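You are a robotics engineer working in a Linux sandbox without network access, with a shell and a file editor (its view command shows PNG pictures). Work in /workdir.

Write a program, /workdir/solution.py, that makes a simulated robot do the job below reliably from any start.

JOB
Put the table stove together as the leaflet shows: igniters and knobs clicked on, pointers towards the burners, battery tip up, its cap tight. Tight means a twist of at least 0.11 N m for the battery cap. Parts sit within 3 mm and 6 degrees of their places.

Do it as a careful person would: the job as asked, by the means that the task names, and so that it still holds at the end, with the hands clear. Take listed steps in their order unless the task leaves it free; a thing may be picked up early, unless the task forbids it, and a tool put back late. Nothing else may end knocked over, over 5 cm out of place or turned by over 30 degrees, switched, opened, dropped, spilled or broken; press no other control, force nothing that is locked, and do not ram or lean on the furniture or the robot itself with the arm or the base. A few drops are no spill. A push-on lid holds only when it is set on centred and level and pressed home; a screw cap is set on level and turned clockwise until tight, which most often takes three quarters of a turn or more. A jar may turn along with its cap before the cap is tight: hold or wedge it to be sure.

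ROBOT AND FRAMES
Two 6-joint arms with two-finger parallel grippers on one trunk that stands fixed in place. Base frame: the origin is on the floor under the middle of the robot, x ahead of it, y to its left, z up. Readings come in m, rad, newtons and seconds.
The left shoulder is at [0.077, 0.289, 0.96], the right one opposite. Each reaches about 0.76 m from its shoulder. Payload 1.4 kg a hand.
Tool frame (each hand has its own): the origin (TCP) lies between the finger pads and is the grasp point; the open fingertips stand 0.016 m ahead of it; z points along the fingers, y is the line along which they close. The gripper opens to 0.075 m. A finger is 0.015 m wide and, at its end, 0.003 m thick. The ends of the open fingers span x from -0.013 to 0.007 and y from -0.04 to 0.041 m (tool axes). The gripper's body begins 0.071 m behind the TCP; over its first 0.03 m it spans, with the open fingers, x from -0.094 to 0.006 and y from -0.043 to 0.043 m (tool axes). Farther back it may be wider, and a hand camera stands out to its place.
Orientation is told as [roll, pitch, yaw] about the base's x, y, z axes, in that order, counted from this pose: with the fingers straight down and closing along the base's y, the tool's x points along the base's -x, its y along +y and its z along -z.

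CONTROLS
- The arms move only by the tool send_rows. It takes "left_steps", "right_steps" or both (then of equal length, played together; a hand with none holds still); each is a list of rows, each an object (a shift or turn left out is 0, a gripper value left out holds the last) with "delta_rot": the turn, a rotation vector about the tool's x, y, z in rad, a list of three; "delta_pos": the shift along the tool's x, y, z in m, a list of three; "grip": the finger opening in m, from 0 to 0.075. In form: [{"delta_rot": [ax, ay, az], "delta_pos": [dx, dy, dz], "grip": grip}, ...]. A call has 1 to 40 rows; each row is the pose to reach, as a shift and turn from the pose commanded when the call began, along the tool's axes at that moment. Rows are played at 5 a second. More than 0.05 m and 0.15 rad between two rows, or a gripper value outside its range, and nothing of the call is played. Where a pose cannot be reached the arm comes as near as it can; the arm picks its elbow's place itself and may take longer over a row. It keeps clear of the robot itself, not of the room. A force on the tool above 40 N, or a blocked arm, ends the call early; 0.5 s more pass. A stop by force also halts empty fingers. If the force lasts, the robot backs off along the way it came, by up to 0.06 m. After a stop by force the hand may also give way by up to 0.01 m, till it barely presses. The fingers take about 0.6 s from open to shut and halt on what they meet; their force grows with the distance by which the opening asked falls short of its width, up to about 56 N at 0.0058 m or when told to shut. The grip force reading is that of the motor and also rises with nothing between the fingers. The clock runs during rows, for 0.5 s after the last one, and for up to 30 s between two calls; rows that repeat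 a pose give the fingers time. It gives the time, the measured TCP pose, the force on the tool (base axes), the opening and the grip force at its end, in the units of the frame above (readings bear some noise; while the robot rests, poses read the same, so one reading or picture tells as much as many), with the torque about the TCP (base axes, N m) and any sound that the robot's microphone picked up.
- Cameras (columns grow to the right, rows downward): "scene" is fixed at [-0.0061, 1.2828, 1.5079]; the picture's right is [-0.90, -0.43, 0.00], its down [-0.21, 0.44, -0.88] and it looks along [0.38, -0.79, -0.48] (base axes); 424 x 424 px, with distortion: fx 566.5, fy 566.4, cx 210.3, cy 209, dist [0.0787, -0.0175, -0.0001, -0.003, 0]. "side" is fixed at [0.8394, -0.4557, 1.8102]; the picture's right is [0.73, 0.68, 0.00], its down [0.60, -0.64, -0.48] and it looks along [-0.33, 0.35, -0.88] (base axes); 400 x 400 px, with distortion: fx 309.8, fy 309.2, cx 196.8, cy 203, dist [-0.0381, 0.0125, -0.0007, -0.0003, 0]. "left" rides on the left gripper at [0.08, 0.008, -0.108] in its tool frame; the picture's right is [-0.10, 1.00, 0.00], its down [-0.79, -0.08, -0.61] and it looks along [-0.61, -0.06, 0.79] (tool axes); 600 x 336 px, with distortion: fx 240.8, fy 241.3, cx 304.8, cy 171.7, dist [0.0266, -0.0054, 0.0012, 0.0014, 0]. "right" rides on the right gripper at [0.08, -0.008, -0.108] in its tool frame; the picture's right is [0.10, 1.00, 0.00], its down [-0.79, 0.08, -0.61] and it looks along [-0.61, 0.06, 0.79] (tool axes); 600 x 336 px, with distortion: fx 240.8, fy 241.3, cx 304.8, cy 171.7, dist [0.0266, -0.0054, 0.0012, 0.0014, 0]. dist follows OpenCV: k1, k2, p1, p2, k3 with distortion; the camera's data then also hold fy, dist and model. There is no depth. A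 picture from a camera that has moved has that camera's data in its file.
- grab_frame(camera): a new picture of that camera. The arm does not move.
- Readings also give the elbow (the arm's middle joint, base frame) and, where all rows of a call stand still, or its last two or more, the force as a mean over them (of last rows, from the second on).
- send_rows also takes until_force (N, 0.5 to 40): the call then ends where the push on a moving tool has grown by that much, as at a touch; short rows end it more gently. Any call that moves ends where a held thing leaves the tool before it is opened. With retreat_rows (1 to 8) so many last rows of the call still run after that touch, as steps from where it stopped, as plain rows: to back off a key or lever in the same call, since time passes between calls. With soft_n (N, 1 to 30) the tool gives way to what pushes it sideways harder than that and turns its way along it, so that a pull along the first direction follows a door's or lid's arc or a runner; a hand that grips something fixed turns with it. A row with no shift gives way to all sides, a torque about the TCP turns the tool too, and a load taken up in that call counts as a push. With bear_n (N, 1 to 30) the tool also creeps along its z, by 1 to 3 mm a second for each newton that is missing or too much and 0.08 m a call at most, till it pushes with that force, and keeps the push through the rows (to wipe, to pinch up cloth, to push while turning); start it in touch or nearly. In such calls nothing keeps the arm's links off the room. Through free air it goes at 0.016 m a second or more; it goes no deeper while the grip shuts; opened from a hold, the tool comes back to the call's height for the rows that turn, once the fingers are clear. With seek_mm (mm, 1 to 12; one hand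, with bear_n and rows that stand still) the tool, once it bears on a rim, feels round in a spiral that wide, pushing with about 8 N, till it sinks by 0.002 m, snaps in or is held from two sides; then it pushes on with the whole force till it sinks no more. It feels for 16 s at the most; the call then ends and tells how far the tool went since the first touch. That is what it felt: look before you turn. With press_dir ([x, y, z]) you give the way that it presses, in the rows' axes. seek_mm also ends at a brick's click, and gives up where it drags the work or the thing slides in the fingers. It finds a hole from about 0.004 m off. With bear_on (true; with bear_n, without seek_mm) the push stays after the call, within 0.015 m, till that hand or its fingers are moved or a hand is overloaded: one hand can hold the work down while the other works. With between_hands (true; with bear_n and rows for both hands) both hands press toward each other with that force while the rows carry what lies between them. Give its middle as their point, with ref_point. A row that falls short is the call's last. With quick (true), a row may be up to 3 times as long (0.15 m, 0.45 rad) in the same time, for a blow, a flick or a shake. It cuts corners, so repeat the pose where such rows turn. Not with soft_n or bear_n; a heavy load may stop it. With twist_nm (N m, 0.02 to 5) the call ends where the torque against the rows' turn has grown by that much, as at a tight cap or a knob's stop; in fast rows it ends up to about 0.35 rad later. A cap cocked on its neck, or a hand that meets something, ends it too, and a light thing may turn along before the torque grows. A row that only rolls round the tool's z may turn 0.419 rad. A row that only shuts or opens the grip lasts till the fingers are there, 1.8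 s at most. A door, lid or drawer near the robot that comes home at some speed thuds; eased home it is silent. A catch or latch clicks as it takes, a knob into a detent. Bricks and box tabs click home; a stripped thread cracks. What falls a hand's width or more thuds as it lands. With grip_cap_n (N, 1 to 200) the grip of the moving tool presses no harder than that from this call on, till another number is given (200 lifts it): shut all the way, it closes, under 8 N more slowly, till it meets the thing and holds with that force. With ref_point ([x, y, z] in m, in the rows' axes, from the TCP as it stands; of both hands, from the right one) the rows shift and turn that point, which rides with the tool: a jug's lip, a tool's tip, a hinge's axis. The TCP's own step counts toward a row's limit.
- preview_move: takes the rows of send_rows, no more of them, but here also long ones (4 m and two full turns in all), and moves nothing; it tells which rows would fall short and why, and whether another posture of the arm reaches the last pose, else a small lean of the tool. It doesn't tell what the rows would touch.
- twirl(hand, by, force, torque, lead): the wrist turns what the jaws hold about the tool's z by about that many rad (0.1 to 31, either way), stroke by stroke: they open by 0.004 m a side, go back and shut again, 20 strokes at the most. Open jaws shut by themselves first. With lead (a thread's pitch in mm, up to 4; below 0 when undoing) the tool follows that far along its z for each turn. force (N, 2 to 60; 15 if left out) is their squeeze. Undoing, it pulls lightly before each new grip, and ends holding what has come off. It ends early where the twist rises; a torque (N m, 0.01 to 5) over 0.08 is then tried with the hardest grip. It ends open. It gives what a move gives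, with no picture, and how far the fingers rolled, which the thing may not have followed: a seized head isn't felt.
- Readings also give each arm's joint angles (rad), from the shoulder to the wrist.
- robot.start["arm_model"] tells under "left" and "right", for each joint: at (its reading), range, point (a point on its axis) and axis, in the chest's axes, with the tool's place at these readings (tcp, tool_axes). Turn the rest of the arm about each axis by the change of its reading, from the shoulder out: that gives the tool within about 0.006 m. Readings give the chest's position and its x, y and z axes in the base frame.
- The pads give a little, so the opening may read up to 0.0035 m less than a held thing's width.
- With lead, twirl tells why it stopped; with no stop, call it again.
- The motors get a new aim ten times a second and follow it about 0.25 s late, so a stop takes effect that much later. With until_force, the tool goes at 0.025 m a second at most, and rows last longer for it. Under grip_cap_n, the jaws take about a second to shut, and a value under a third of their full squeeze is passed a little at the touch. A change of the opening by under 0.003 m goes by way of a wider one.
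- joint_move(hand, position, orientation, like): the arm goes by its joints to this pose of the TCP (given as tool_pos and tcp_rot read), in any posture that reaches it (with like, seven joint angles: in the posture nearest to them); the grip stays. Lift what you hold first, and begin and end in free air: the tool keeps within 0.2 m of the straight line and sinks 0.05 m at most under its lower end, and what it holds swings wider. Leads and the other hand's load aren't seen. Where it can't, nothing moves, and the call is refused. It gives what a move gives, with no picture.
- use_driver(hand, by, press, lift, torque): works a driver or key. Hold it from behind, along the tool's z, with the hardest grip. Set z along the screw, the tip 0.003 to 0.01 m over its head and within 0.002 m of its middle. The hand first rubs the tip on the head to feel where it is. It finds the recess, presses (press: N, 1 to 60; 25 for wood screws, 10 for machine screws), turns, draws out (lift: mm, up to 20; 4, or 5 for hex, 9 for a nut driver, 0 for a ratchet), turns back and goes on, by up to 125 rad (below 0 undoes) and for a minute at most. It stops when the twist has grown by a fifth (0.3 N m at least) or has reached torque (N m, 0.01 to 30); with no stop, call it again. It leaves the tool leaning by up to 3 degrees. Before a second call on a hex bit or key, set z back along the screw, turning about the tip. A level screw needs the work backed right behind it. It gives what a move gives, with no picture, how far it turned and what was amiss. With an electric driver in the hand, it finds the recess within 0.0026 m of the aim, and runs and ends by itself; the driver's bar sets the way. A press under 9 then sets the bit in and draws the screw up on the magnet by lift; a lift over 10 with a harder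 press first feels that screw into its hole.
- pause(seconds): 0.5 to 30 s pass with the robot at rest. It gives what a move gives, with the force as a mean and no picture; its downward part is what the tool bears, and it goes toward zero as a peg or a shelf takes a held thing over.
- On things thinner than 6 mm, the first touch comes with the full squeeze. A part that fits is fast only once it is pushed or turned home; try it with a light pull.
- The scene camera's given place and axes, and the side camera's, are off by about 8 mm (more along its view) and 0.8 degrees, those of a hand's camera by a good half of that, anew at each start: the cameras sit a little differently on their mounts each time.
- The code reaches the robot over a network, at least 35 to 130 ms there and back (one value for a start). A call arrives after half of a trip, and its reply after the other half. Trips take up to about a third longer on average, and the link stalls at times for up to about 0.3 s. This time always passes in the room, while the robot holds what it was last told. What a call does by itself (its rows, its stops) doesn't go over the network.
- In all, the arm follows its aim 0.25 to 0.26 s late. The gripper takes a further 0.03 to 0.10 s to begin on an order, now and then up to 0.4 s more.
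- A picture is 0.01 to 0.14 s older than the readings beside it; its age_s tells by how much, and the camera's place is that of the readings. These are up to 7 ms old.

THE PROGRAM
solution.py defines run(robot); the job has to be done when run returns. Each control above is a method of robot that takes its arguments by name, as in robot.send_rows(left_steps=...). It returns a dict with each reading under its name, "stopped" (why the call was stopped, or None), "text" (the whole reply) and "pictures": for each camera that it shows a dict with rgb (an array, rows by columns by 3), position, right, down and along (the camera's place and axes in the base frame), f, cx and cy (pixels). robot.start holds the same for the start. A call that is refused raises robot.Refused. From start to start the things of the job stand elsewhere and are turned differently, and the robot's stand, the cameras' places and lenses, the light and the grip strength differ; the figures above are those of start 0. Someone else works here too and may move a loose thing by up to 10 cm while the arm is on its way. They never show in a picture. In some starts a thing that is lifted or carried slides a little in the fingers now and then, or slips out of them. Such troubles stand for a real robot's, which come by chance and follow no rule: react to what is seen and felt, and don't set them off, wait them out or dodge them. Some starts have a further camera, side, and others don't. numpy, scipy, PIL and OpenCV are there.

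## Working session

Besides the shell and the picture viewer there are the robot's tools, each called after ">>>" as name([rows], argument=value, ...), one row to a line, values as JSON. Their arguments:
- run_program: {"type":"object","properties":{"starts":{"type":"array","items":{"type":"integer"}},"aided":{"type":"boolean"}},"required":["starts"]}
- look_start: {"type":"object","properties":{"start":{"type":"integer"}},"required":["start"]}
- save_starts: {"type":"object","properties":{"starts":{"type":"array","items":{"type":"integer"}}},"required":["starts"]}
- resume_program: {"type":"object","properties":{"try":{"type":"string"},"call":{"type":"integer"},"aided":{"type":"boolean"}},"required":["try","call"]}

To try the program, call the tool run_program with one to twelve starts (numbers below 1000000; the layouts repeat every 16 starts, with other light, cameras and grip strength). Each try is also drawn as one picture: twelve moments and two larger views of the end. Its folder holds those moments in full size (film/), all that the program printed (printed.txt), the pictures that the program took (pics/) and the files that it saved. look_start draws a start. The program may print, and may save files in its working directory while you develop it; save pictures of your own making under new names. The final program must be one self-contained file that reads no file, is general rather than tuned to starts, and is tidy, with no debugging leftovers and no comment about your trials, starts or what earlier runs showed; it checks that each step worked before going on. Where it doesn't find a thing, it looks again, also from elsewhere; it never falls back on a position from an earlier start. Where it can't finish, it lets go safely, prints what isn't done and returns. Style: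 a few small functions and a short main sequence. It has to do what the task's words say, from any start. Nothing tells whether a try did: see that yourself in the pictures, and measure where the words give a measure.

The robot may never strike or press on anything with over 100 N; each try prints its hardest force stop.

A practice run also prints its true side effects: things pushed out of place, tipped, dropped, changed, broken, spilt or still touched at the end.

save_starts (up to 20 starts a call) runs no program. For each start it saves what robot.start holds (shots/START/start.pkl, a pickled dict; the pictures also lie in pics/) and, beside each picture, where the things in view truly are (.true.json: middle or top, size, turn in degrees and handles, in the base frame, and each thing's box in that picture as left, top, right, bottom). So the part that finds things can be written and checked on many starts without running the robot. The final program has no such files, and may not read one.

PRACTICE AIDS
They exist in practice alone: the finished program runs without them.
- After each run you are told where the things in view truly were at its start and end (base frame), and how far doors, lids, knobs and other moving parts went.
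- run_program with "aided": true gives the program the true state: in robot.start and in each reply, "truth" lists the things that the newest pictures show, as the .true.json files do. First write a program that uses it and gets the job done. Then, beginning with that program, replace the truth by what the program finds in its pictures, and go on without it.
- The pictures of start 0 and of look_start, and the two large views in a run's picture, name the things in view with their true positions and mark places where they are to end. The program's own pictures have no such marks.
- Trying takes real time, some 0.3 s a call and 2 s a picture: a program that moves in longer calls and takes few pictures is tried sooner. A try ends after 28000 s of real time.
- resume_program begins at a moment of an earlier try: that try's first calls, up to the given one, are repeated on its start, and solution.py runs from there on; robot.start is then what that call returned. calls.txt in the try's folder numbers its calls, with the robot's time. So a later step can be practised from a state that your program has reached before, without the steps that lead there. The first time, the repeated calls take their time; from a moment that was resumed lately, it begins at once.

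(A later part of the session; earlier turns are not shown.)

```bash
cd /workdir; cat src/80_work.py src/90_main.py
```

```text
# ---------------------------------------------------------------- the work

PARKED = np.array([-0.78, 0.05, 1.65, 1.4, 1.57, 0])
STEADY, PINCH = spread(0.4, 0.15), np.array([0, 0, 0.01])
TRIES, TWIST = 7, 0.25


def pointer_of(view, knob):
    """By how much the knob's white line is turned from the x axis of its pose."""
    def seen(frames, along, across):
        points = carry(knob.pose @ frames, lattice(along, across, (22, 22, 1)))
        return cv2.remap(view.rgb.mean(-1, dtype=np.float32), view.pixel(points).astype(np.float32), None, cv2.INTER_CUBIC)

    frames = np.vstack([lifted(turns(UP, np.arange(120) * 3 * DEG), up * MM) for up in np.linspace(-1.6, 1.6, 9)])
    line = seen(frames, (4.8, 13.8, 9), (-0.5, 0.5, 2))
    around = np.hstack([seen(frames, (4.8, 12.3, 6), (-2.8, 2.8, 2)), seen(frames, (1.5, 2.8, 3), (-0.5, 0.5, 2))])
    best, along, across = frames[np.argmax(line.mean(1) - 0.3 * line.std(1) - around.mean(1))], (5.5, 13, 8), (-3, 3, 25)
    patch = seen(best[None], along, across).reshape(25, 8)
    weights = (patch - 0.6 * np.percentile(patch, 20) - 0.4 * patch.max(0)).clip(1e-6)
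    middles = np.linspace(*across) @ weights / weights.sum(0)
    return wrapped(yaw_of(best) + np.polyfit(np.r_[0, np.linspace(*along)], np.r_[0, middles], 1, w=np.r_[0.2, np.ones(8)])[0])


def squared_up(part):
    """Levels a part that stands flat; turns a round part that leans about its own axis till its y axis is level."""
    if tilt_of(part.pose) < 4 * DEG:
        part.pose = pose(part.middle, UP * yaw_of(part.pose)) @ pose(-UP * part.shape.top / 2)
    elif not part.kind.folds:
        part.pose = part.pose @ pose(turn=UP * np.arctan2(part.pose[2, 1], part.pose[2, 0]))


class Work:
    """What the robot knows of the table, and the steps that it takes on it."""

    def __init__(self, robot):
        self.arms = [Arm(robot, side) for side in ("left", "right")]
        self.stove, self.mat, self.loose, self.fitted, self.ruled_out = None, None, [], [], []
        self.furniture = [placed(Shape(bars=[((170, -900, 700), (900, 900, 815))]))]
        self.rng = np.random.default_rng(0)

    def parts(self, but=None):
        return [part for part in self.fitted + self.loose if part is not but]

    def things(self, but=None):
        return [self.stove] * bool(self.stove) + self.parts(but) + self.furniture

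    def hiding(self, but=None):
        return [*self.things(but), BODY]

    def possible(self, kind, place):
        """Whether the place is on the stove or the free part of the table, and not one at which this kind was looked for in vain."""
        x, y, _ = carry(inverse(self.mat.pose), place)
        over_stove = all(abs(carry(inverse(self.stove.pose), place)[:2]) < STOVE.box[1, :2])
        on_label = kind is IGNITER and abs(x + 0.17) < 0.025 and abs(y - 0.49) < 0.04
        return (-0.25 < x < (0.2 if abs(y) > 0.41 else 0.225) and abs(y) < 0.66 and over_stove == (place[2] > PLATE_Z)
                and not on_label and not any(k is kind and norm(place - at) < 0.02 for k, at in self.ruled_out))

    def park(self, arm):
        if norm(arm.q - PARKED) > 0.3:
            arm.follow(route(arm, PARKED, self.things()))

    def go(self, arm, q, grip=None, load=None):
        for other in self.arms:
            if other is not arm:
                self.park(other)
        stopped = arm.follow(route(arm, q, self.things(load), load), grip, stride=0.025 if load else 0.04)
        if stopped or norm((arm.tool - arm.tool_at(q))[:3, 3]) > 0.05:
            raise Trouble("the arm was stopped on its way")

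    def look(self, arm, load=None):
        """A view from the arm's camera; what it shows of the stove corrects the arm's pose first."""
        view, pivot = arm.look(), arm.tool[:3, 3]
        if load:
            load.pose = arm.tool @ load.in_hand
        match = functools.partial(fit, view, [self.stove, *self.fitted], pivot, others=self.loose)
        found = match(arm.doubt(pivot))
        if found.length > 700 and (found.support < 0.6 or found.surprise > 4):
            wide = match(arm.doubt(pivot) + spread(8, 2), tries=12)
            if wide.support > max(found.support + 0.08, 0.55):
                arm.cov += 0.3 * arm.UNKNOWN
                found = match(arm.doubt(pivot), tries=0, start=wide.step)
        arm.sure = found.support > 0.45 and found.length > 250 and found.surprise < 6
        if arm.sure:
            arm.correct(found, pivot)
        if load:
            load.pose = arm.tool @ load.in_hand
        return arm.view()

    def views_from(self, stations):
        """A view from each arm and its joint angles, as far as the arms get there."""
        views = []
        for arm, q in stations:
            with contextlib.suppress(Trouble):
                arm.droop = np.zeros(6)
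                if norm(q - arm.q) > 0.1:
                    self.go(arm, q, OPEN)
                views.append(self.look(arm))
        return views

    def views_of(self, arm, place, distance, wishes, but=None):
        options = (vantage(arm, place, distance, self.things(but), *wish) for wish in wishes)
        return self.views_from((arm, q) for q in options if q is not None)

    def find_stove(self, arm):
        for x, y, heading in ((0.52, 0, 0), (0.44, -0.08, 0), (0.6, 0, 0), (0.52, 0.12, 30), (0.52, -0.12, -30), (0.4, 0.05, 0)):
            self.go(arm, vantage(arm, np.array([x, y, PLATE_Z]), 0.31, self.things(), heading, -15), OPEN)
            seen = stove_sighting(arm.look())
            if seen is not None:
                self.stove = self.stove or placed(STOVE, pose([*seen[:2, 3], PLATE_Z], UP * yaw_of(seen)))
                pivot = self.stove.pose[:3, 3]
                start = step_between(self.stove.pose, seen, pivot)
                arm.correct(fit(arm.view(), [self.stove], pivot, arm.doubt(pivot), tries=0, start=start), pivot)
                arm.grey = mat_colour(arm.view(), self.stove)
                return
        raise Trouble("the stove was not found")

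    def survey(self):
        """Views of the whole table, from other places each time."""
        places = carry(self.mat.pose, lattice((-240, 240, 19), (-630, 630, 48), (12, 12, 1)))
        places[STOVE.distance(carry(inverse(self.stove.pose), places)) < 0, 2] = PLATE_Z + 0.025
        return self.views_from(covering_views(self.arms, places, self.stove, self.things(), self.rng))

    def take_stock(self):
        for arm in self.arms:
            self.find_stove(arm)
            place = self.stove.pose[:3, 3] + [-0.02, 0.05 * np.sign(arm.chain.foot[1]), 0.012]
            self.views_of(arm, place, 0.22, ((70, -15), (-70, -5), (0, 30)))
        self.mat = placed(MAT, pose([*self.stove.pose[:2, 3], MAT_Z]))
        self.furniture.append(placed(BOARD, self.mat.pose @ pose(-0.03 * AHEAD) @ BOARD_POSE))
        views = self.survey()
        self.mat = mat_under(self.stove, views)
        self.furniture = [self.mat, placed(TABLE, self.mat.pose), placed(BOARD, self.mat.pose @ BOARD_POSE)]
        self.loose = find_parts([kind for kind in LEAFLET for _ in kind.seats], views, self.hiding(), self.possible)
        for part in self.loose:
            squared_up(part)

    def spots_for(self, part):
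        return free_spots(part, self.stove, self.mat, self.parts(part))

    def plan(self, part, seat):
        return next_leg(self.arms, part, seat, self.things(part), lambda: self.spots_for(part))

    def nearest_arm(self, place):
        return min(self.arms, key=lambda arm: norm(arm.chain.foot - place))

    def sighting(self, part, views, reach):
        """The pose that the views bear out best: near the one known, or another within reach of it."""
        kind, others, slack = part.kind, self.hiding(part), spread(1, 0.3)
        options = [best_pose([Part(kind, part.pose, part.cov + spread(4, 3), familiar=0.8)], views, others, slack)]
        for level in LEVELS[:1 + (part.middle[2] > PLATE_Z)]:
            options += candidates(kind, views, [likely_places(view, [kind], level, self.possible) for view in views], others, slack, [])
        for found in options:
            found.shift = norm(found.middle - part.middle)
            found.score -= 0.1 * ramp(found.shift, 0.01, 0.04) + (found.shift > reach)
        return max(options, key=lambda found: found.score)

    def inspect(self, arm, part, reach=0.16):
        """Looks at the part closely, and if need be from farther off, and takes in how it lies now; tells whether it was seen."""
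        for distance, wishes, needed in ((0.16, ((-55, 10), (55, 10)), 0.3), (0.25, ((60, -5), (0, -20), (-60, -5)), 0.22)):
            views = self.views_of(arm, part.middle, distance + 0.8 * part.shape.radius, wishes, part)
            best = self.sighting(part, views, reach)
            if best.score > needed + 0.04 * part.troubles:
                break
        else:
            return False
        part.pose, part.cov, part.score = best.pose, best.cov, best.score
        if part.kind is KNOB:
            part.pose = part.pose @ pose(turn=UP * np.angle(sum(np.exp(1j * pointer_of(view, part)) for view in views)))
            part.shape, part.cov = KNOB_IN_DETAIL, part.cov + spread(0.3, [0.5, 0.5, 4])
            best_pose([part], views, self.hiding(part), spread(1, 0.3))
        part.cov = part.cov + spread(0.7, 0.5)
        squared_up(part)
        return best.shift < 0.025 or self.inspect(arm, part, 0.025)

    def search(self, kind, views):
        """Adds the most convincing part of this kind that the views show besides the known ones."""
        found = [part for level in LEVELS for part in find_parts([kind], views, self.hiding(), self.possible, level)]
        for part in sorted(found, key=lambda part: -part.score)[:1]:
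            squared_up(part)
            self.loose.append(part)
        return bool(found)

    def find(self, kind, seat):
        """A loose part of this kind, seen from close by. Where none is known, looks all over the table."""
        for _ in range(8):
            parts = sorted((part for part in self.loose if part.kind is kind), key=lambda part: norm(part.middle - seat[:3, 3]))
            if not parts:
                if not self.search(kind, self.survey()):
                    self.ruled_out = []
                continue
            part, arm = parts[0], self.nearest_arm(parts[0].middle)
            with contextlib.suppress(Trouble):
                arm = self.plan(part, seat).arm
            if self.inspect(arm, part):
                return part
            self.loose.remove(part)
            self.ruled_out.append((kind, part.middle))
        raise Trouble("it was not found")

    def recheck(self, arm, part):
        """Looks at the part from where the hand is; it has to be about where it was."""
        found = part.match(arm.look(), self.hiding(part), STEADY, 3)
        if found.support > (0.17 if part.kind is IGNITER else 0.25):
            part.take_in(found, STEADY)
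        elif found.length > 40:
            raise Trouble("it has been moved")
        return found

    def pick(self, arm, part, grasp):
        kind = part.kind
        above = 0.02 + (0.015 if part.lying else part.shape.top - kind.tip)
        self.go(arm, arm.joints_for(lifted(part.pose @ grasp, above)), min(opening_for(kind) + 0.015, OPEN))
        arm.settle(lifted(part.pose @ grasp, above - 0.01), 0.004)
        self.recheck(arm, part)
        for height in (0.003, 0, 0):
            arm.settle(lifted(part.pose @ grasp, height), 0.001 + height, opening_for(kind))
            self.recheck(arm, part)
            if norm((arm.tool - part.pose @ grasp)[:3, 3]) < 0.002:
                break
        slip = step_between(inverse(grasp), inverse(arm.tool) @ part.pose, PINCH)
        if norm(slip[:3]) > 0.008:
            raise Trouble("the hand did not get to it")
        arm.grip(0)
        part.in_hand = part.taken = nudged(inverse(grasp), slip * [1, 0, 1, 0, 1, 0], PINCH)
        arm.rise(0.03, 0.005)
        if not self.holds(arm, part):
            raise Trouble("the grasp missed it")

    def holds(self, arm, part):
        return -0.0035 < arm.gap - part.kind.width < (0.0003 if part.kind is IGNITER else 0.002)

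    def measure_load(self, arm, part):
        """Looks how the part sits between the fingers: as it was taken, unless it has clearly slid."""
        view, slack = self.look(arm, part), spread(0.2, 0.1)
        if not self.holds(arm, part):
            raise Trouble("it slipped out of the fingers")
        swing = lever(part.middle - carry(arm.tool, PINCH)) @ both_axes(arm.tool)
        steady, slid = (Part(part.kind, arm.tool @ part.taken, swing @ doubt @ swing.T, part.shape)
                        for doubt in (spread([1.2, 0.4, 1], [1.5, 2, 2.5]), spread([3.2, 0.5, 3.2], [3.5, 6, 4])))
        for guess, tries in ((steady, 2), (slid, 6)):
            guess.found = guess.match(view, [], slack, tries)
            guess.take_in(guess.found, slack)
        best = slid if slid.found.support > max(steady.found.support + 0.13, 0.5) else steady
        if best.found.support > 0.25:
            part.pose, part.in_hand = best.pose, inverse(arm.tool) @ best.pose
        if best is slid:
            part.taken = part.in_hand
        return best.found

    def line_up(self, arm, part, target, height):
        """Brings the held part to that height over the target."""
        for more in (0.012, 0, 0, 0, 0):
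            self.measure_load(arm, part)
            off = step_between(lifted(target, height), part.pose, target[:3, 3] + UP * height)
            if norm(off[:2]) < 0.0015 and abs(off[2]) < 0.003 and norm(off[3:5]) < 2 * DEG and abs(off[5]) < 1.5 * DEG:
                break
            arm.settle(lifted(target, height + more) @ inverse(part.in_hand), 0.001 + more / 4)

    def push_home(self, arm, part, seat):
        """Feels the part into its seat and presses it on if it is one that clicks; tells whether it went in."""
        kind, arm.sounds = part.kind, ""
        arm.approach(lifted(seat, max(kind.sink - 0.003, -0.001)) @ inverse(part.in_hand))
        for feeling, play in (({"bear_n": 3}, 0.003), ({"bear_n": 8, "seek_mm": 5}, 0.006)):
            arm.send([arm.aim] * (5 + int(kind.sink / 0.003)), press_dir=arm.downwards(), **feeling)
            self.measure_load(arm, part)
            off = (part.pose - seat)[:3, 3]
            if "snap" in arm.sounds or off[2] < max(0.0035, 0.4 * kind.sink, kind.sink - 0.02) and norm(off[:2]) < play + kind.drop:
                if kind.clicks:
                    self.click(arm)
                return True
            if norm(off[:2]) > 0.006:
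                break
        return False

    def click(self, arm):
        """Presses down, harder each time, till the part is heard to snap on."""
        q = arm.q
        for force in (8, 13, 19, 25):
            if "snap" in arm.sounds or arm.push(q, -force * UP):
                break
        if arm.aim is not arm.reading:
            arm.relax()

    def place(self, arm, part, target, seated):
        height = part.kind.sink * seated + 0.005
        self.go(arm, arm.joints_for(lifted(target, height + 0.022) @ inverse(part.in_hand)), load=part)
        for _ in range(4):
            self.line_up(arm, part, target, height)
            if not seated:
                arm.approach(lifted(target, -0.001) @ inverse(part.in_hand))
            if not seated or self.push_home(arm, part, target):
                return
            arm.rise(target[2, 3] + height + 0.01 - part.pose[2, 3])
        raise Trouble("it did not go home")

    def let_go(self, arm, part):
        """Opens the hand, with no push or pull left in the arm, and lifts it clear."""
        part.pose, part.cov = arm.tool @ part.in_hand, spread(2, 3)
        arm.send([arm.reading], opening_for(part.kind))
        arm.rise(0.04)

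    def sits(self, arm, part, seat):
        """Whether the part was heard to snap on and stayed so, or else one of a few views shows it in its seat."""
        if part.kind.clicks:
            return "snap" in arm.sounds and "pop" not in arm.sounds
        middle = carry(seat, UP * part.shape.top / 2)
        further = (view for wish in ((0, -15), (60, 0), (-60, 0)) for view in self.views_of(arm, carry(seat, UP * part.shape.top), 0.18, [wish]))
        for view in itertools.chain([self.look(arm)], further):
            seen = Part(part.kind, seat, spread([2, 2, 1], [2, 2, 3]))
            found = seen.match(view, self.hiding(part), STEADY, 3)
            seen.take_in(found, STEADY)
            if found.support > 0.3 and norm(seen.middle - middle) < 0.003 and tilt_of(seen.pose) < 5 * DEG:
                return True
        return False

    def set_aside(self, arm, part, origin):
        rest = rest_for(arm, part, self.things(part), self.spots_for(part))
        with contextlib.suppress(Trouble):
            self.place(arm, part, origin if rest is None else rest, False)

    def carry_over(self, part, leg):
        """Takes the part one leg of its way; if it can't be placed there, it is set aside."""
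        arm, origin = leg.arm, part.pose
        arm.droop = np.zeros(6)
        arm.failed.append(origin @ leg.grasp)
        try:
            self.pick(arm, part, leg.grasp)
            arm.failed[-1] = leg.target @ leg.grasp
            self.place(arm, part, leg.target, leg.last)
        except Trouble:
            if self.holds(arm, part):
                self.set_aside(arm, part, origin)
            raise
        finally:
            arm.droop = np.zeros(6)
            if self.holds(arm, part):
                self.let_go(arm, part)

    def fit_part(self, kind, seat):
        """Brings a part of this kind to the seat, over as many legs and tries as it takes."""
        seat, trouble = self.stove.pose @ seat, Trouble("it could not be brought to its place")
        for arm in self.arms:
            arm.failed = []
        for _ in range(TRIES):
            part = self.find(kind, seat)
            try:
                leg = self.plan(part, seat)
                self.carry_over(part, leg)
                if leg.last and not self.sits(leg.arm, part, leg.target):
                    raise Trouble("it does not sit right")
            except Trouble as latest:
                trouble, part.troubles = latest, part.troubles + 1
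                continue
            if leg.last:
                part.pose, part.home = leg.target, True
                self.loose.remove(part)
                self.fitted.append(part)
                return
        raise trouble

    def thread_left(self, arm, cap):
        """Measures how high the cap still stands over the plate."""
        found = fit(self.look(arm), [cap], cap.middle, spread([0.3, 0.3, 2], 1), tries=6)
        if found.support > 0.4:
            cap.pose = lifted(cap.pose, found.step[2])
        return cap.pose[2, 3] - PLATE_Z

    def tighten(self):
        """Turns the battery cap clockwise, stroke by stroke, till it is down and has stopped the hand twice running."""
        cap, stops = self.fitted[-1], 0
        arm, grasp, angle = stroke_for(self.arms, cap, self.things(cap))
        self.go(arm, arm.joints_for(lifted(cap.pose @ grasp, 0.04)), opening_for(cap.kind))
        for _ in range(int(2.5 * THREAD / PITCH * 2 * np.pi / angle)):
            nearly = self.thread_left(arm, cap) < 0.0017
            tools = cap.pose @ turns(UP, -np.linspace(0, angle, int(angle / (0.06 if nearly else 0.125)) + 2)) @ grasp
            arm.settle(tools[0], 0.001, cap.kind.width + 0.012)
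            arm.grip(0)
            stopped = arm.follow(arm.joints_for(tools[1:]), bear_n=4, press_dir=arm.downwards(), twist_nm=TWIST)
            arm.grip(cap.kind.width + 0.012)
            stops = stops + 1 if stopped and nearly else 0
            if stops == 2:
                break
            back = arm.joints_for(tools[::-1])
            arm.follow(back[np.argmin(norm(back - arm.q)):][::-2][::-1])
        arm.rise(0.04)
        if stops < 2:
            raise Trouble("it did not get tight")

    def withdraw(self):
        for arm in self.arms:
            self.park(arm)


def run(robot):
    work = Work(robot)
    steps = [("find the stove and its parts", work.take_stock),
             *((f"fit the {kind.name}", functools.partial(work.fit_part, kind, seat)) for kind in LEAFLET for seat in kind.seats),
             ("tighten the battery cap", work.tighten)]
    for done, (name, step) in enumerate(steps):
        try:
            step()
        except (Trouble, robot.Refused) as trouble:
            print(f"Could not {name}: {trouble}.", "Not done:", ", ".join(name for name, _ in steps[done:]))
            break
    work.withdraw()
```

```bash
cd /workdir; cat src/10_geometry.py src/20_shapes.py src/25_things.py src/40_hand.py
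```

```text
import contextlib
import functools
import itertools
from types import SimpleNamespace

import cv2
import numpy as np
from scipy.linalg import block_diag
from scipy.spatial.transform import Rotation

MM = 0.001
DEG = np.pi / 180
AHEAD, LEFT, UP = np.eye(3)
FINGERS_DOWN = np.diag([-1.0, 1.0, -1.0, 1.0])


# ---------------------------------------------------------------- poses (4 x 4 matrices)

def pose(at=(0, 0, 0), turn=(0, 0, 0)):
    T = np.eye(4)
    T[:3, :3] = cv2.Rodrigues(np.array(turn, float))[0] if np.ndim(turn) == 1 else turn
    T[:3, 3] = at
    return T


def turns(axis, angles):
    """One pose for each angle about the axis."""
    T = np.tile(np.eye(4), (*np.shape(angles), 1, 1))
    T[..., :3, :3] = Rotation.from_rotvec(np.multiply.outer(angles, axis)).as_matrix()
    return T


def rotvec(T):
    return Rotation.from_matrix(T[..., :3, :3]).as_rotvec()


def inverse(T):
    return np.linalg.inv(T)


def carry(T, points):
    return np.asarray(points, float) @ np.swapaxes(T[..., :3, :3], -1, -2) + (
        T[:3, 3] if T.ndim == 2 else T[..., None, :3, 3])


def nudged(T, step, pivot):
    """T after a shift (step[:3]) and a turn (step[3:]) about the pivot."""
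    return pose(pivot + step[:3], step[3:]) @ pose(-pivot) @ T


def step_between(A, B, pivot):
    """The step that nudges A to B."""
    change = B @ inverse(A)
    return np.r_[carry(change, pivot) - pivot, rotvec(change)]


def lever(arm):
    """Turns a step about some point into the same step about that point plus arm."""
    M = np.eye(6)
    M[:3, 3:] = np.cross(np.eye(3), arm).T
    return M


def both_axes(T):
    return np.kron(np.eye(2), T[:3, :3])


def spread(shift_mm, turn_deg):
    """The covariance of a step."""
    return np.diag(np.r_[np.ones(3) * shift_mm * MM, np.ones(3) * turn_deg * DEG] ** 2)


def lattice(*spans):
    """Points over a box; each span gives its two ends in mm, and a count."""
    return np.stack(np.meshgrid(*(np.linspace(*span) for span in spans)), -1).reshape(-1, 3) * MM


def norm(v):
    return np.linalg.norm(v, axis=-1)


def unit(v):
    return v / np.maximum(norm(v), 1e-12)[..., None]


def wrapped(angle, period=2 * np.pi):
    return (angle + period / 2) % period - period / 2


def tilt_of(T):
    return np.arccos(np.clip(T[2, 2], -1, 1))


def yaw_of(T):
    return np.arctan2(T[1, 0] - T[0, 1], T[0, 0] + T[1, 1])


# ---------------------------------------------------------------- shapes

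class Shape:
    """A rigid thing made of discs (inner and outer radius, bottom, top[, x, y]) and bars (two corners), in mm.

    Of a smooth or dark thing only the outline shows. Edges below `lowest` are not looked for. Its outer `skin` hides nothing.
    """

    def __init__(self, discs=(), bars=(), dark=False, smooth=False, lowest=-1000, skin=0.3):
        self.discs = np.array([(*disc, 0, 0)[:6] for disc in discs], float).reshape(-1, 6) * MM
        self.bars = np.sort(np.array(bars, float).reshape(-1, 2, 3), axis=1) * MM
        self.dark, self.smooth, self.skin = dark, smooth or dark, skin * MM
        edges = np.concatenate([*self.rims(), *self.bar_edges()])
        self.box = np.percentile(edges[:, 0], (0, 100), axis=0)
        self.radius, self.top = norm(edges[:, 0, :2]).max(), self.box[1, 2]
        edges = edges[(edges[:, 0, 2] >= lowest * MM) & (self.distance(edges[:, 0]) > -0.2 * MM)]
        self.points, self.steps, self.faces = edges[:, 0], edges[:, 1], edges[:, 2:]
        self.walls = np.array([(x, y, r, z0 + (z1 - z0) * (k + 0.5) / n, (z1 - z0) / n, side)
                               for _, r, z0, z1, x, y in self.discs for n in [int((z1 - z0) / (2 * MM))]
                               for k in range(n) for side in (-1, 1)]).reshape(-1, 6)

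    def rims(self):
        """Points on the discs' edges, each with its step along the edge and the normals of its two faces."""
        for inner, outer, bottom, top, x, y in self.discs:
            for (r, out), (z, up) in itertools.product(((outer, 1), (inner, -1)), ((bottom, -1), (top, 1))):
                if r > 0:
                    n = int(np.clip(r / MM * 3, 16, 84))
                    radial = turns(UP, (np.arange(n) + 0.5) * 2 * np.pi / n)[:, :3, 0]
                    yield np.stack([[x, y, z] + r * radial, np.cross(UP, radial) * 2 * np.pi * r / n,
                                    out * radial, up * UP + 0 * radial], 1)

    def bar_edges(self):
        for corners, i, a, b in itertools.product(self.bars, range(3), (0, 1), (0, 1)):
            j, k = (i + 1) % 3, (i + 2) % 3
            n = int(np.interp((corners[1, i] - corners[0, i]) / MM, (2, 14, 40, 200), (1, 9, 10, 50)))
            edge = np.zeros((n, 4, 3))
            edge[:, 1, i] = (corners[1, i] - corners[0, i]) / n
            edge[:, 0, i] = corners[0, i] + (np.arange(n) + 0.5) * edge[:, 1, i]
            edge[:, 0, j], edge[:, 0, k] = corners[a, j], corners[b, k]
            edge[:, 2, j], edge[:, 3, k] = 2 * a - 1, 2 * b - 1
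            yield edge

    def edges(self, eye):
        """The edge points that face the eye, with their steps along the edge and their outward directions."""
        facing = np.einsum("nfi,ni->nf", self.faces, eye - self.points) > 0
        shown = facing.sum(1) == 1 if self.smooth else facing.any(1)
        x, y, r, z, height, side = self.walls.T
        angle = np.arctan2(eye[1] - y, eye[0] - x)
        angle += side * np.arccos(np.minimum(r / (np.hypot(eye[0] - x, eye[1] - y) + 1e-9), 1))
        radial = np.c_[np.cos(angle), np.sin(angle), 0 * angle]
        edges = np.stack([np.vstack([self.points[shown], np.c_[x, y, z] + r[:, None] * radial]),
                          np.vstack([self.steps[shown], np.outer(height, UP)]),
                          np.vstack([self.faces[shown].sum(1), radial])])
        return edges[:, ~self.hides(2 * edges[0] - eye, eye)] if self.smooth else edges

    def hides(self, points, eye):
        """Whether the shape stands between each point and the eye."""
        ray, skin = (eye - points + 1e-9)[:, None], self.skin
        inner, outer, bottom, top = self.discs.T[:4]
        a, b = ((z - points[:, 2:]) / ray[..., 2] for z in (bottom + skin, top - skin))
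        enter, leave = np.maximum(np.minimum(a, b), 0), np.minimum(np.maximum(a, b), 1)
        offset, flat = points[:, None, :2] - self.discs[:, 4:], ray[..., :2]
        nearest = np.clip(-(offset * flat).sum(-1) / (flat ** 2).sum(-1), enter, leave)
        near, first, last = (norm(offset + t[..., None] * flat) for t in (nearest, enter, leave))
        hidden = ((enter < leave) & (near < outer - skin) & (np.maximum(first, last) > inner + skin)).any(1)
        a, b = (self.bars[:, 0] + skin - points[:, None]) / ray, (self.bars[:, 1] - skin - points[:, None]) / ray
        enter, leave = np.minimum(a, b).max(-1), np.maximum(a, b).min(-1)
        return hidden | (np.maximum(enter, 0) < np.minimum(leave, 1)).any(1)

    def distance(self, points):
        """From each point to the shape; below zero inside it."""
        def outside(gaps):
            return norm(np.maximum(gaps, 0)) + np.minimum(gaps.max(-1), 0)

        inner, outer, bottom, top = self.discs.T[:4]
        r, z = norm(points[:, None, :2] - self.discs[:, 4:]), points[:, 2:]
        gaps = np.stack([np.maximum(r - outer, np.where(inner > 0, inner - r, -1)), np.maximum(bottom - z, z - top)], -1)
        bar_gaps = np.maximum(self.bars[:, 0] - points[:, None], points[:, None] - self.bars[:, 1])
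        return np.hstack([outside(gaps), outside(bar_gaps)]).min(1)


def placed(shape, T=np.eye(4)):
    """A thing: a shape at a pose."""
    return SimpleNamespace(shape=shape, pose=T)


# ---------------------------------------------------------------- the stove and its parts (in mm)

# The stove's frame: the middle of its top plate, x from the knobs to the burners, the large burner at +y.
MAT_Z, PLATE_Z = 0.75, 0.805
LEVELS = MAT_Z - 0.003, PLATE_Z
SEAT_X, KNOB_X, SIDE_Y, SEAT_TOP = 31.4, -77.3, 95.9, 11.4
STOVE = Shape(
    [disc for y, r, pin in ((SIDE_Y, 44.25, 37), (-SIDE_Y, 37.25, 30)) for disc in (
        (14.5, r, 0, SEAT_TOP, SEAT_X, y), (0, 2.1, SEAT_TOP, 20, SEAT_X - pin, y),
        (0, 11.6, 0, 2, KNOB_X, y), (0, 4, 2, 19.3, KNOB_X, y))] + [(8, 11.3, 0, 13.2, KNOB_X, 0)],
    [((-109.8, -190, -55), (109.8, 190, 0))], lowest=-1)
# In the mat's frame: the table and two bins at its back, and the leaflet that leans back between them.
MAT = Shape(bars=[((-180, -520, -40), (180, 520, 0))], skin=4)
TABLE = Shape(bars=[((-250, -800, -60), (500, 800, -10)), ((205, 420, -10), (400, 700, 85)), ((205, -700, -10), (400, -420, 85))], skin=6)
BOARD, BOARD_POSE = Shape(bars=[((0, -212, 0), (30, 212, 300))], skin=4), pose([0.208, 0, -0.01], LEFT * 27.5 * DEG)


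class Kind:
    """A sort of part.

    paint: rings (colour, inner and outer radius, height) by which it is known; the first one is searched for.
    seats: where parts of this sort belong on the stove; sink: how far they go down from the first touch;
    drop: how much of that they fall, as the fingers can't follow.
    width and tip: what the fingers span, and how high over the part's foot their tips stay.
    offsets: other holds, from its axis and that height; folds: in how many turns it looks the same (0: in all).
    """

    def __init__(self, name, shape, paint, seats, sink, width, tip, offsets=((0, 0, 0),), folds=0, yaw=0, drop=0, clicks=False):
        self.name, self.shape, self.paint, self.folds, self.clicks = name, shape, paint, folds, clicks
        self.seats = [pose(np.array(seat) * MM, UP * yaw * DEG) for seat in seats]
        self.sink, self.drop, self.width, self.tip = np.array([sink, drop, width, tip]) * MM
        self.offsets, self.slender = np.array(offsets) * MM, shape.top > 3 * shape.radius


def spill_ring(size, r, y):
    rim = r * 8 / 7 + 32.85
    return Kind(size + " spill ring", Shape([(rim - 1.3, rim, 0, 12.5), (r + 16, rim - 0.5, 0, 0.6)]),
                [("grey", r + 18, rim - 4, 12.5)], [(SEAT_X, y, 0)], SEAT_TOP, 4.5, 4, [(0, rim - 1.5, 0), (0, 1.5 - rim, 0)])


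def burner_base(size, r, y):
    return Kind(size + " burner base", Shape([(8, r, 10, 18.6), (8, r - 6.8, 18, 22), (8, 14, 0, 10.5)]),
                [("dark", 0, 6, 22), ("grey", 10, r - 8, 22)], [(SEAT_X, y, 2.5)], 9, 2 * r, 11.5)


def flame_ring(size, r, y):
    return Kind(size + " flame ring", Shape([(r - 5.1, r, 0, 11.6)]),
                [("brass", r - 4.5, r - 0.5, 11.6)], [(SEAT_X, y, 21)], 3.5, 2 * r, 3)


def burner_cap(size, r, y):
    return Kind(size + " burner cap", Shape([(0, r + 0.8, 4.8, 10.5), (0, r - 7, 0, 9), (0, r * 0.64, 6, 13.5)], dark=True, lowest=4),
                [("dark", 0, r - 1, 13.5)], [(SEAT_X, y, 27)], 5.5, 2 * r + 2, 3.5)


def pan_support(size, r, y):
    ring, tip = r * 8 / 7 + 40.35, r - 3.5
    bars = [bar for R in turns(UP, np.arange(4) * np.pi / 2)[:, :3, :3] for bar in (
        (R @ [ring - 5.9, -2.6, 4], R @ [ring - 0.5, 2.6, 55]), (R @ [tip, -2.8, 47], R @ [ring - 5, 2.8, 55]))]
    return Kind(size + " pan support", Shape([(ring - 6.25, ring, 0, 10)], bars, dark=True),
                [("dark", ring - 5.5, ring - 1, 10)], [(SEAT_X, y, 0)], 12.5, 6.5, 44,
                [(tip + 15, 0, 0), (-tip - 15, 0, 0), (8 - ring, 0, 0)], folds=4, yaw=45)


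def for_both_burners(make):
    return make("large", 29, SIDE_Y), make("small", 22, -SIDE_Y)


IGNITER = Kind("igniter", Shape([(0, 6, 0, 19.3), (0, 4.2, 19, 22), (0, 0.9, 20, 25)], smooth=True), [("white", 2, 4, 22), ("white", 6, 6, 14), ("grey", 6, 6, 11)],
               [(SEAT_X - 37, SIDE_Y, SEAT_TOP), (SEAT_X - 30, -SIDE_Y, SEAT_TOP)], 8.6, 12, 8,
               [(0, 0, 0), (0, 0, 5)], clicks=True)
COLLAR = Kind("knob collar", Shape([(12.2, 22, 0, 8.2)]), [("red", 13.5, 20.5, 8.2)],
              [(KNOB_X, SIDE_Y, 0), (KNOB_X, -SIDE_Y, 0)], 2, 44, 2)
KNOB = Kind("knob", Shape([(0, 17, 0, 15), (0, 15.7, 14, 22)], dark=True), [("dark", 0, 14, 22), ("dark", 17, 17, 12)],
            [(KNOB_X, SIDE_Y, 9), (KNOB_X, -SIDE_Y, 9)], 10.5, 34, 6, folds=1, clicks=True)
KNOB_IN_DETAIL = Shape([(0, 17.1, 0, 9.8), (0, 17, 9, 18), (0, 15, 17, 22)], [((2, -1.55, 20), (15.4, 1.55, 22.8))])
BATTERY = Kind("battery", Shape([(0, 7, 0, 35), (0, 7, 35, 49)]),
               [("green", 7, 7, 20), ("green", 7, 7, 5), ("green", 7, 7, 10), ("grey", 7, 7, 40), ("grey", 7, 7, 44)],
               [(KNOB_X, 0, -33)], 46, 14, 37, drop=12)
BATTERY_CAP = Kind("battery cap", Shape([(0, 16.5, 0, 21.4), (0, 9.9, 20, 27.3)]), [("orange", 0, 8, 27.3), ("dark", 16.5, 16.5, 14)],
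                   [(KNOB_X, 0, 6)], 8, 33, 7)
THREAD, PITCH = 6 * MM, 2 * MM
LEAFLET = (*for_both_burners(spill_ring), IGNITER, *for_both_burners(burner_base), *for_both_burners(flame_ring),
           *for_both_burners(burner_cap), *for_both_burners(pan_support), COLLAR, KNOB, BATTERY, BATTERY_CAP)


# ---------------------------------------------------------------- the hand

OPEN = 0.075
# Cuts through a finger, in mm: z, x of its front and of its back, its thickness in front, its set-back behind.
FINGER = np.array([(15.3, 6.1, -4.9, 2.9, 0), (8, 5.7, -11.8, 4.45, 0), (0, 5.3, -19, 6.2, 0.1),
                   (-8, 4.9, -27, 7.85, 0.8), (-18, 4.3, -36.5, 12.3, 1.5), (-30, 3.7, -48, 18.05, 1.5),
                   (-42, 3, -59.5, 23.8, 1.5), (-49, 2.6, -66, 26.55, 1.5)]) * MM


def finger_corners(gap):
    """By finger and cut, the corners front outside, back inside, front inside and back outside."""
    z, front, back, thick, set_back = FINGER.T
    corners = np.stack([np.c_[front, thick, z], np.c_[back, set_back, z],
                        np.c_[front, 0 * z, z], np.c_[back, set_back + 3 * MM, z]], 1) + gap / 2 * LEFT
    return np.stack([corners, corners * [1, -1, 1]])


def hand_points(gap):
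    """Points all over the hand in the tool frame, at one gap or several, and the room that each of them wants."""
    corners = np.vstack([finger_corners(one) for one in np.ravel(gap)])
    corners = np.concatenate([corners, (corners[:, 1:] + corners[:, :-1]) / 2], 1)
    fingers = np.concatenate([corners, (corners[:, :, :2] + corners[:, :, 1::-1]) / 2], 2).reshape(-1, 3)
    body = lattice((-94, 6, 6), (-48, 48, 5), (-105, -68, 2))
    camera = lattice((66, 92, 3), (-20, 20, 3), (-132, -98, 2))
    wrist = lattice((-75, -10, 2), (-35, 35, 2), (-200, -140, 2))
    points = np.vstack([fingers, body, camera, wrist])
    return points, np.clip(0.07 * (0.012 - points[:, 2]), 0, 0.005)


class FingerOutline:
    """The outline of the open fingers as their camera sees it."""
    dark = True

    def __init__(self, gap):
        rows = []
        for finger, side in zip(finger_corners(gap), (1, -1)):
            for line, outward in ((finger[:, 0], side * LEFT), (finger[:5, 1], -side * LEFT)):
                rows += [(a + (b - a) * t, (b - a) / 6, outward) for a, b in zip(line, line[1:]) for t in np.arange(0.5, 6) / 6]
        self.rows = np.swapaxes(rows, 0, 1)

    def edges(self, eye):
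        return self.rows

    def hides(self, points, eye):
        return np.zeros(len(points), bool)


def mask_hand(view, tool, gap):
    corners, half = finger_corners(gap), max(gap / 2 + 0.027, 0.056) / MM
    pieces = [finger[i:i + 2].reshape(-1, 3) for finger in corners for i in range(len(FINGER) - 1)]
    hand = np.zeros_like(view.free)
    for piece in [*pieces, lattice((-3, 4, 2), (-half, half, 2), (-85, -48.5, 2))]:
        cv2.fillConvexPoly(hand, cv2.convexHull(np.round(view.pixel(carry(tool, piece))).astype(np.int32)), 1)
    view.free[cv2.dilate(hand, cv2.getStructuringElement(cv2.MORPH_ELLIPSE, (7, 7))) > 0] = 0


def true_mount(picture, mount, gap):
    """The camera's pose in the tool frame as the fingers' outline tells it."""
    fingers = placed(FingerOutline(gap))
    found = fit(View(picture, mount), [fingers], mount[:3, 3], spread(5, 0.4), tries=12)
    return inverse(nudged(np.eye(4), found.step, mount[:3, 3])) @ mount
```

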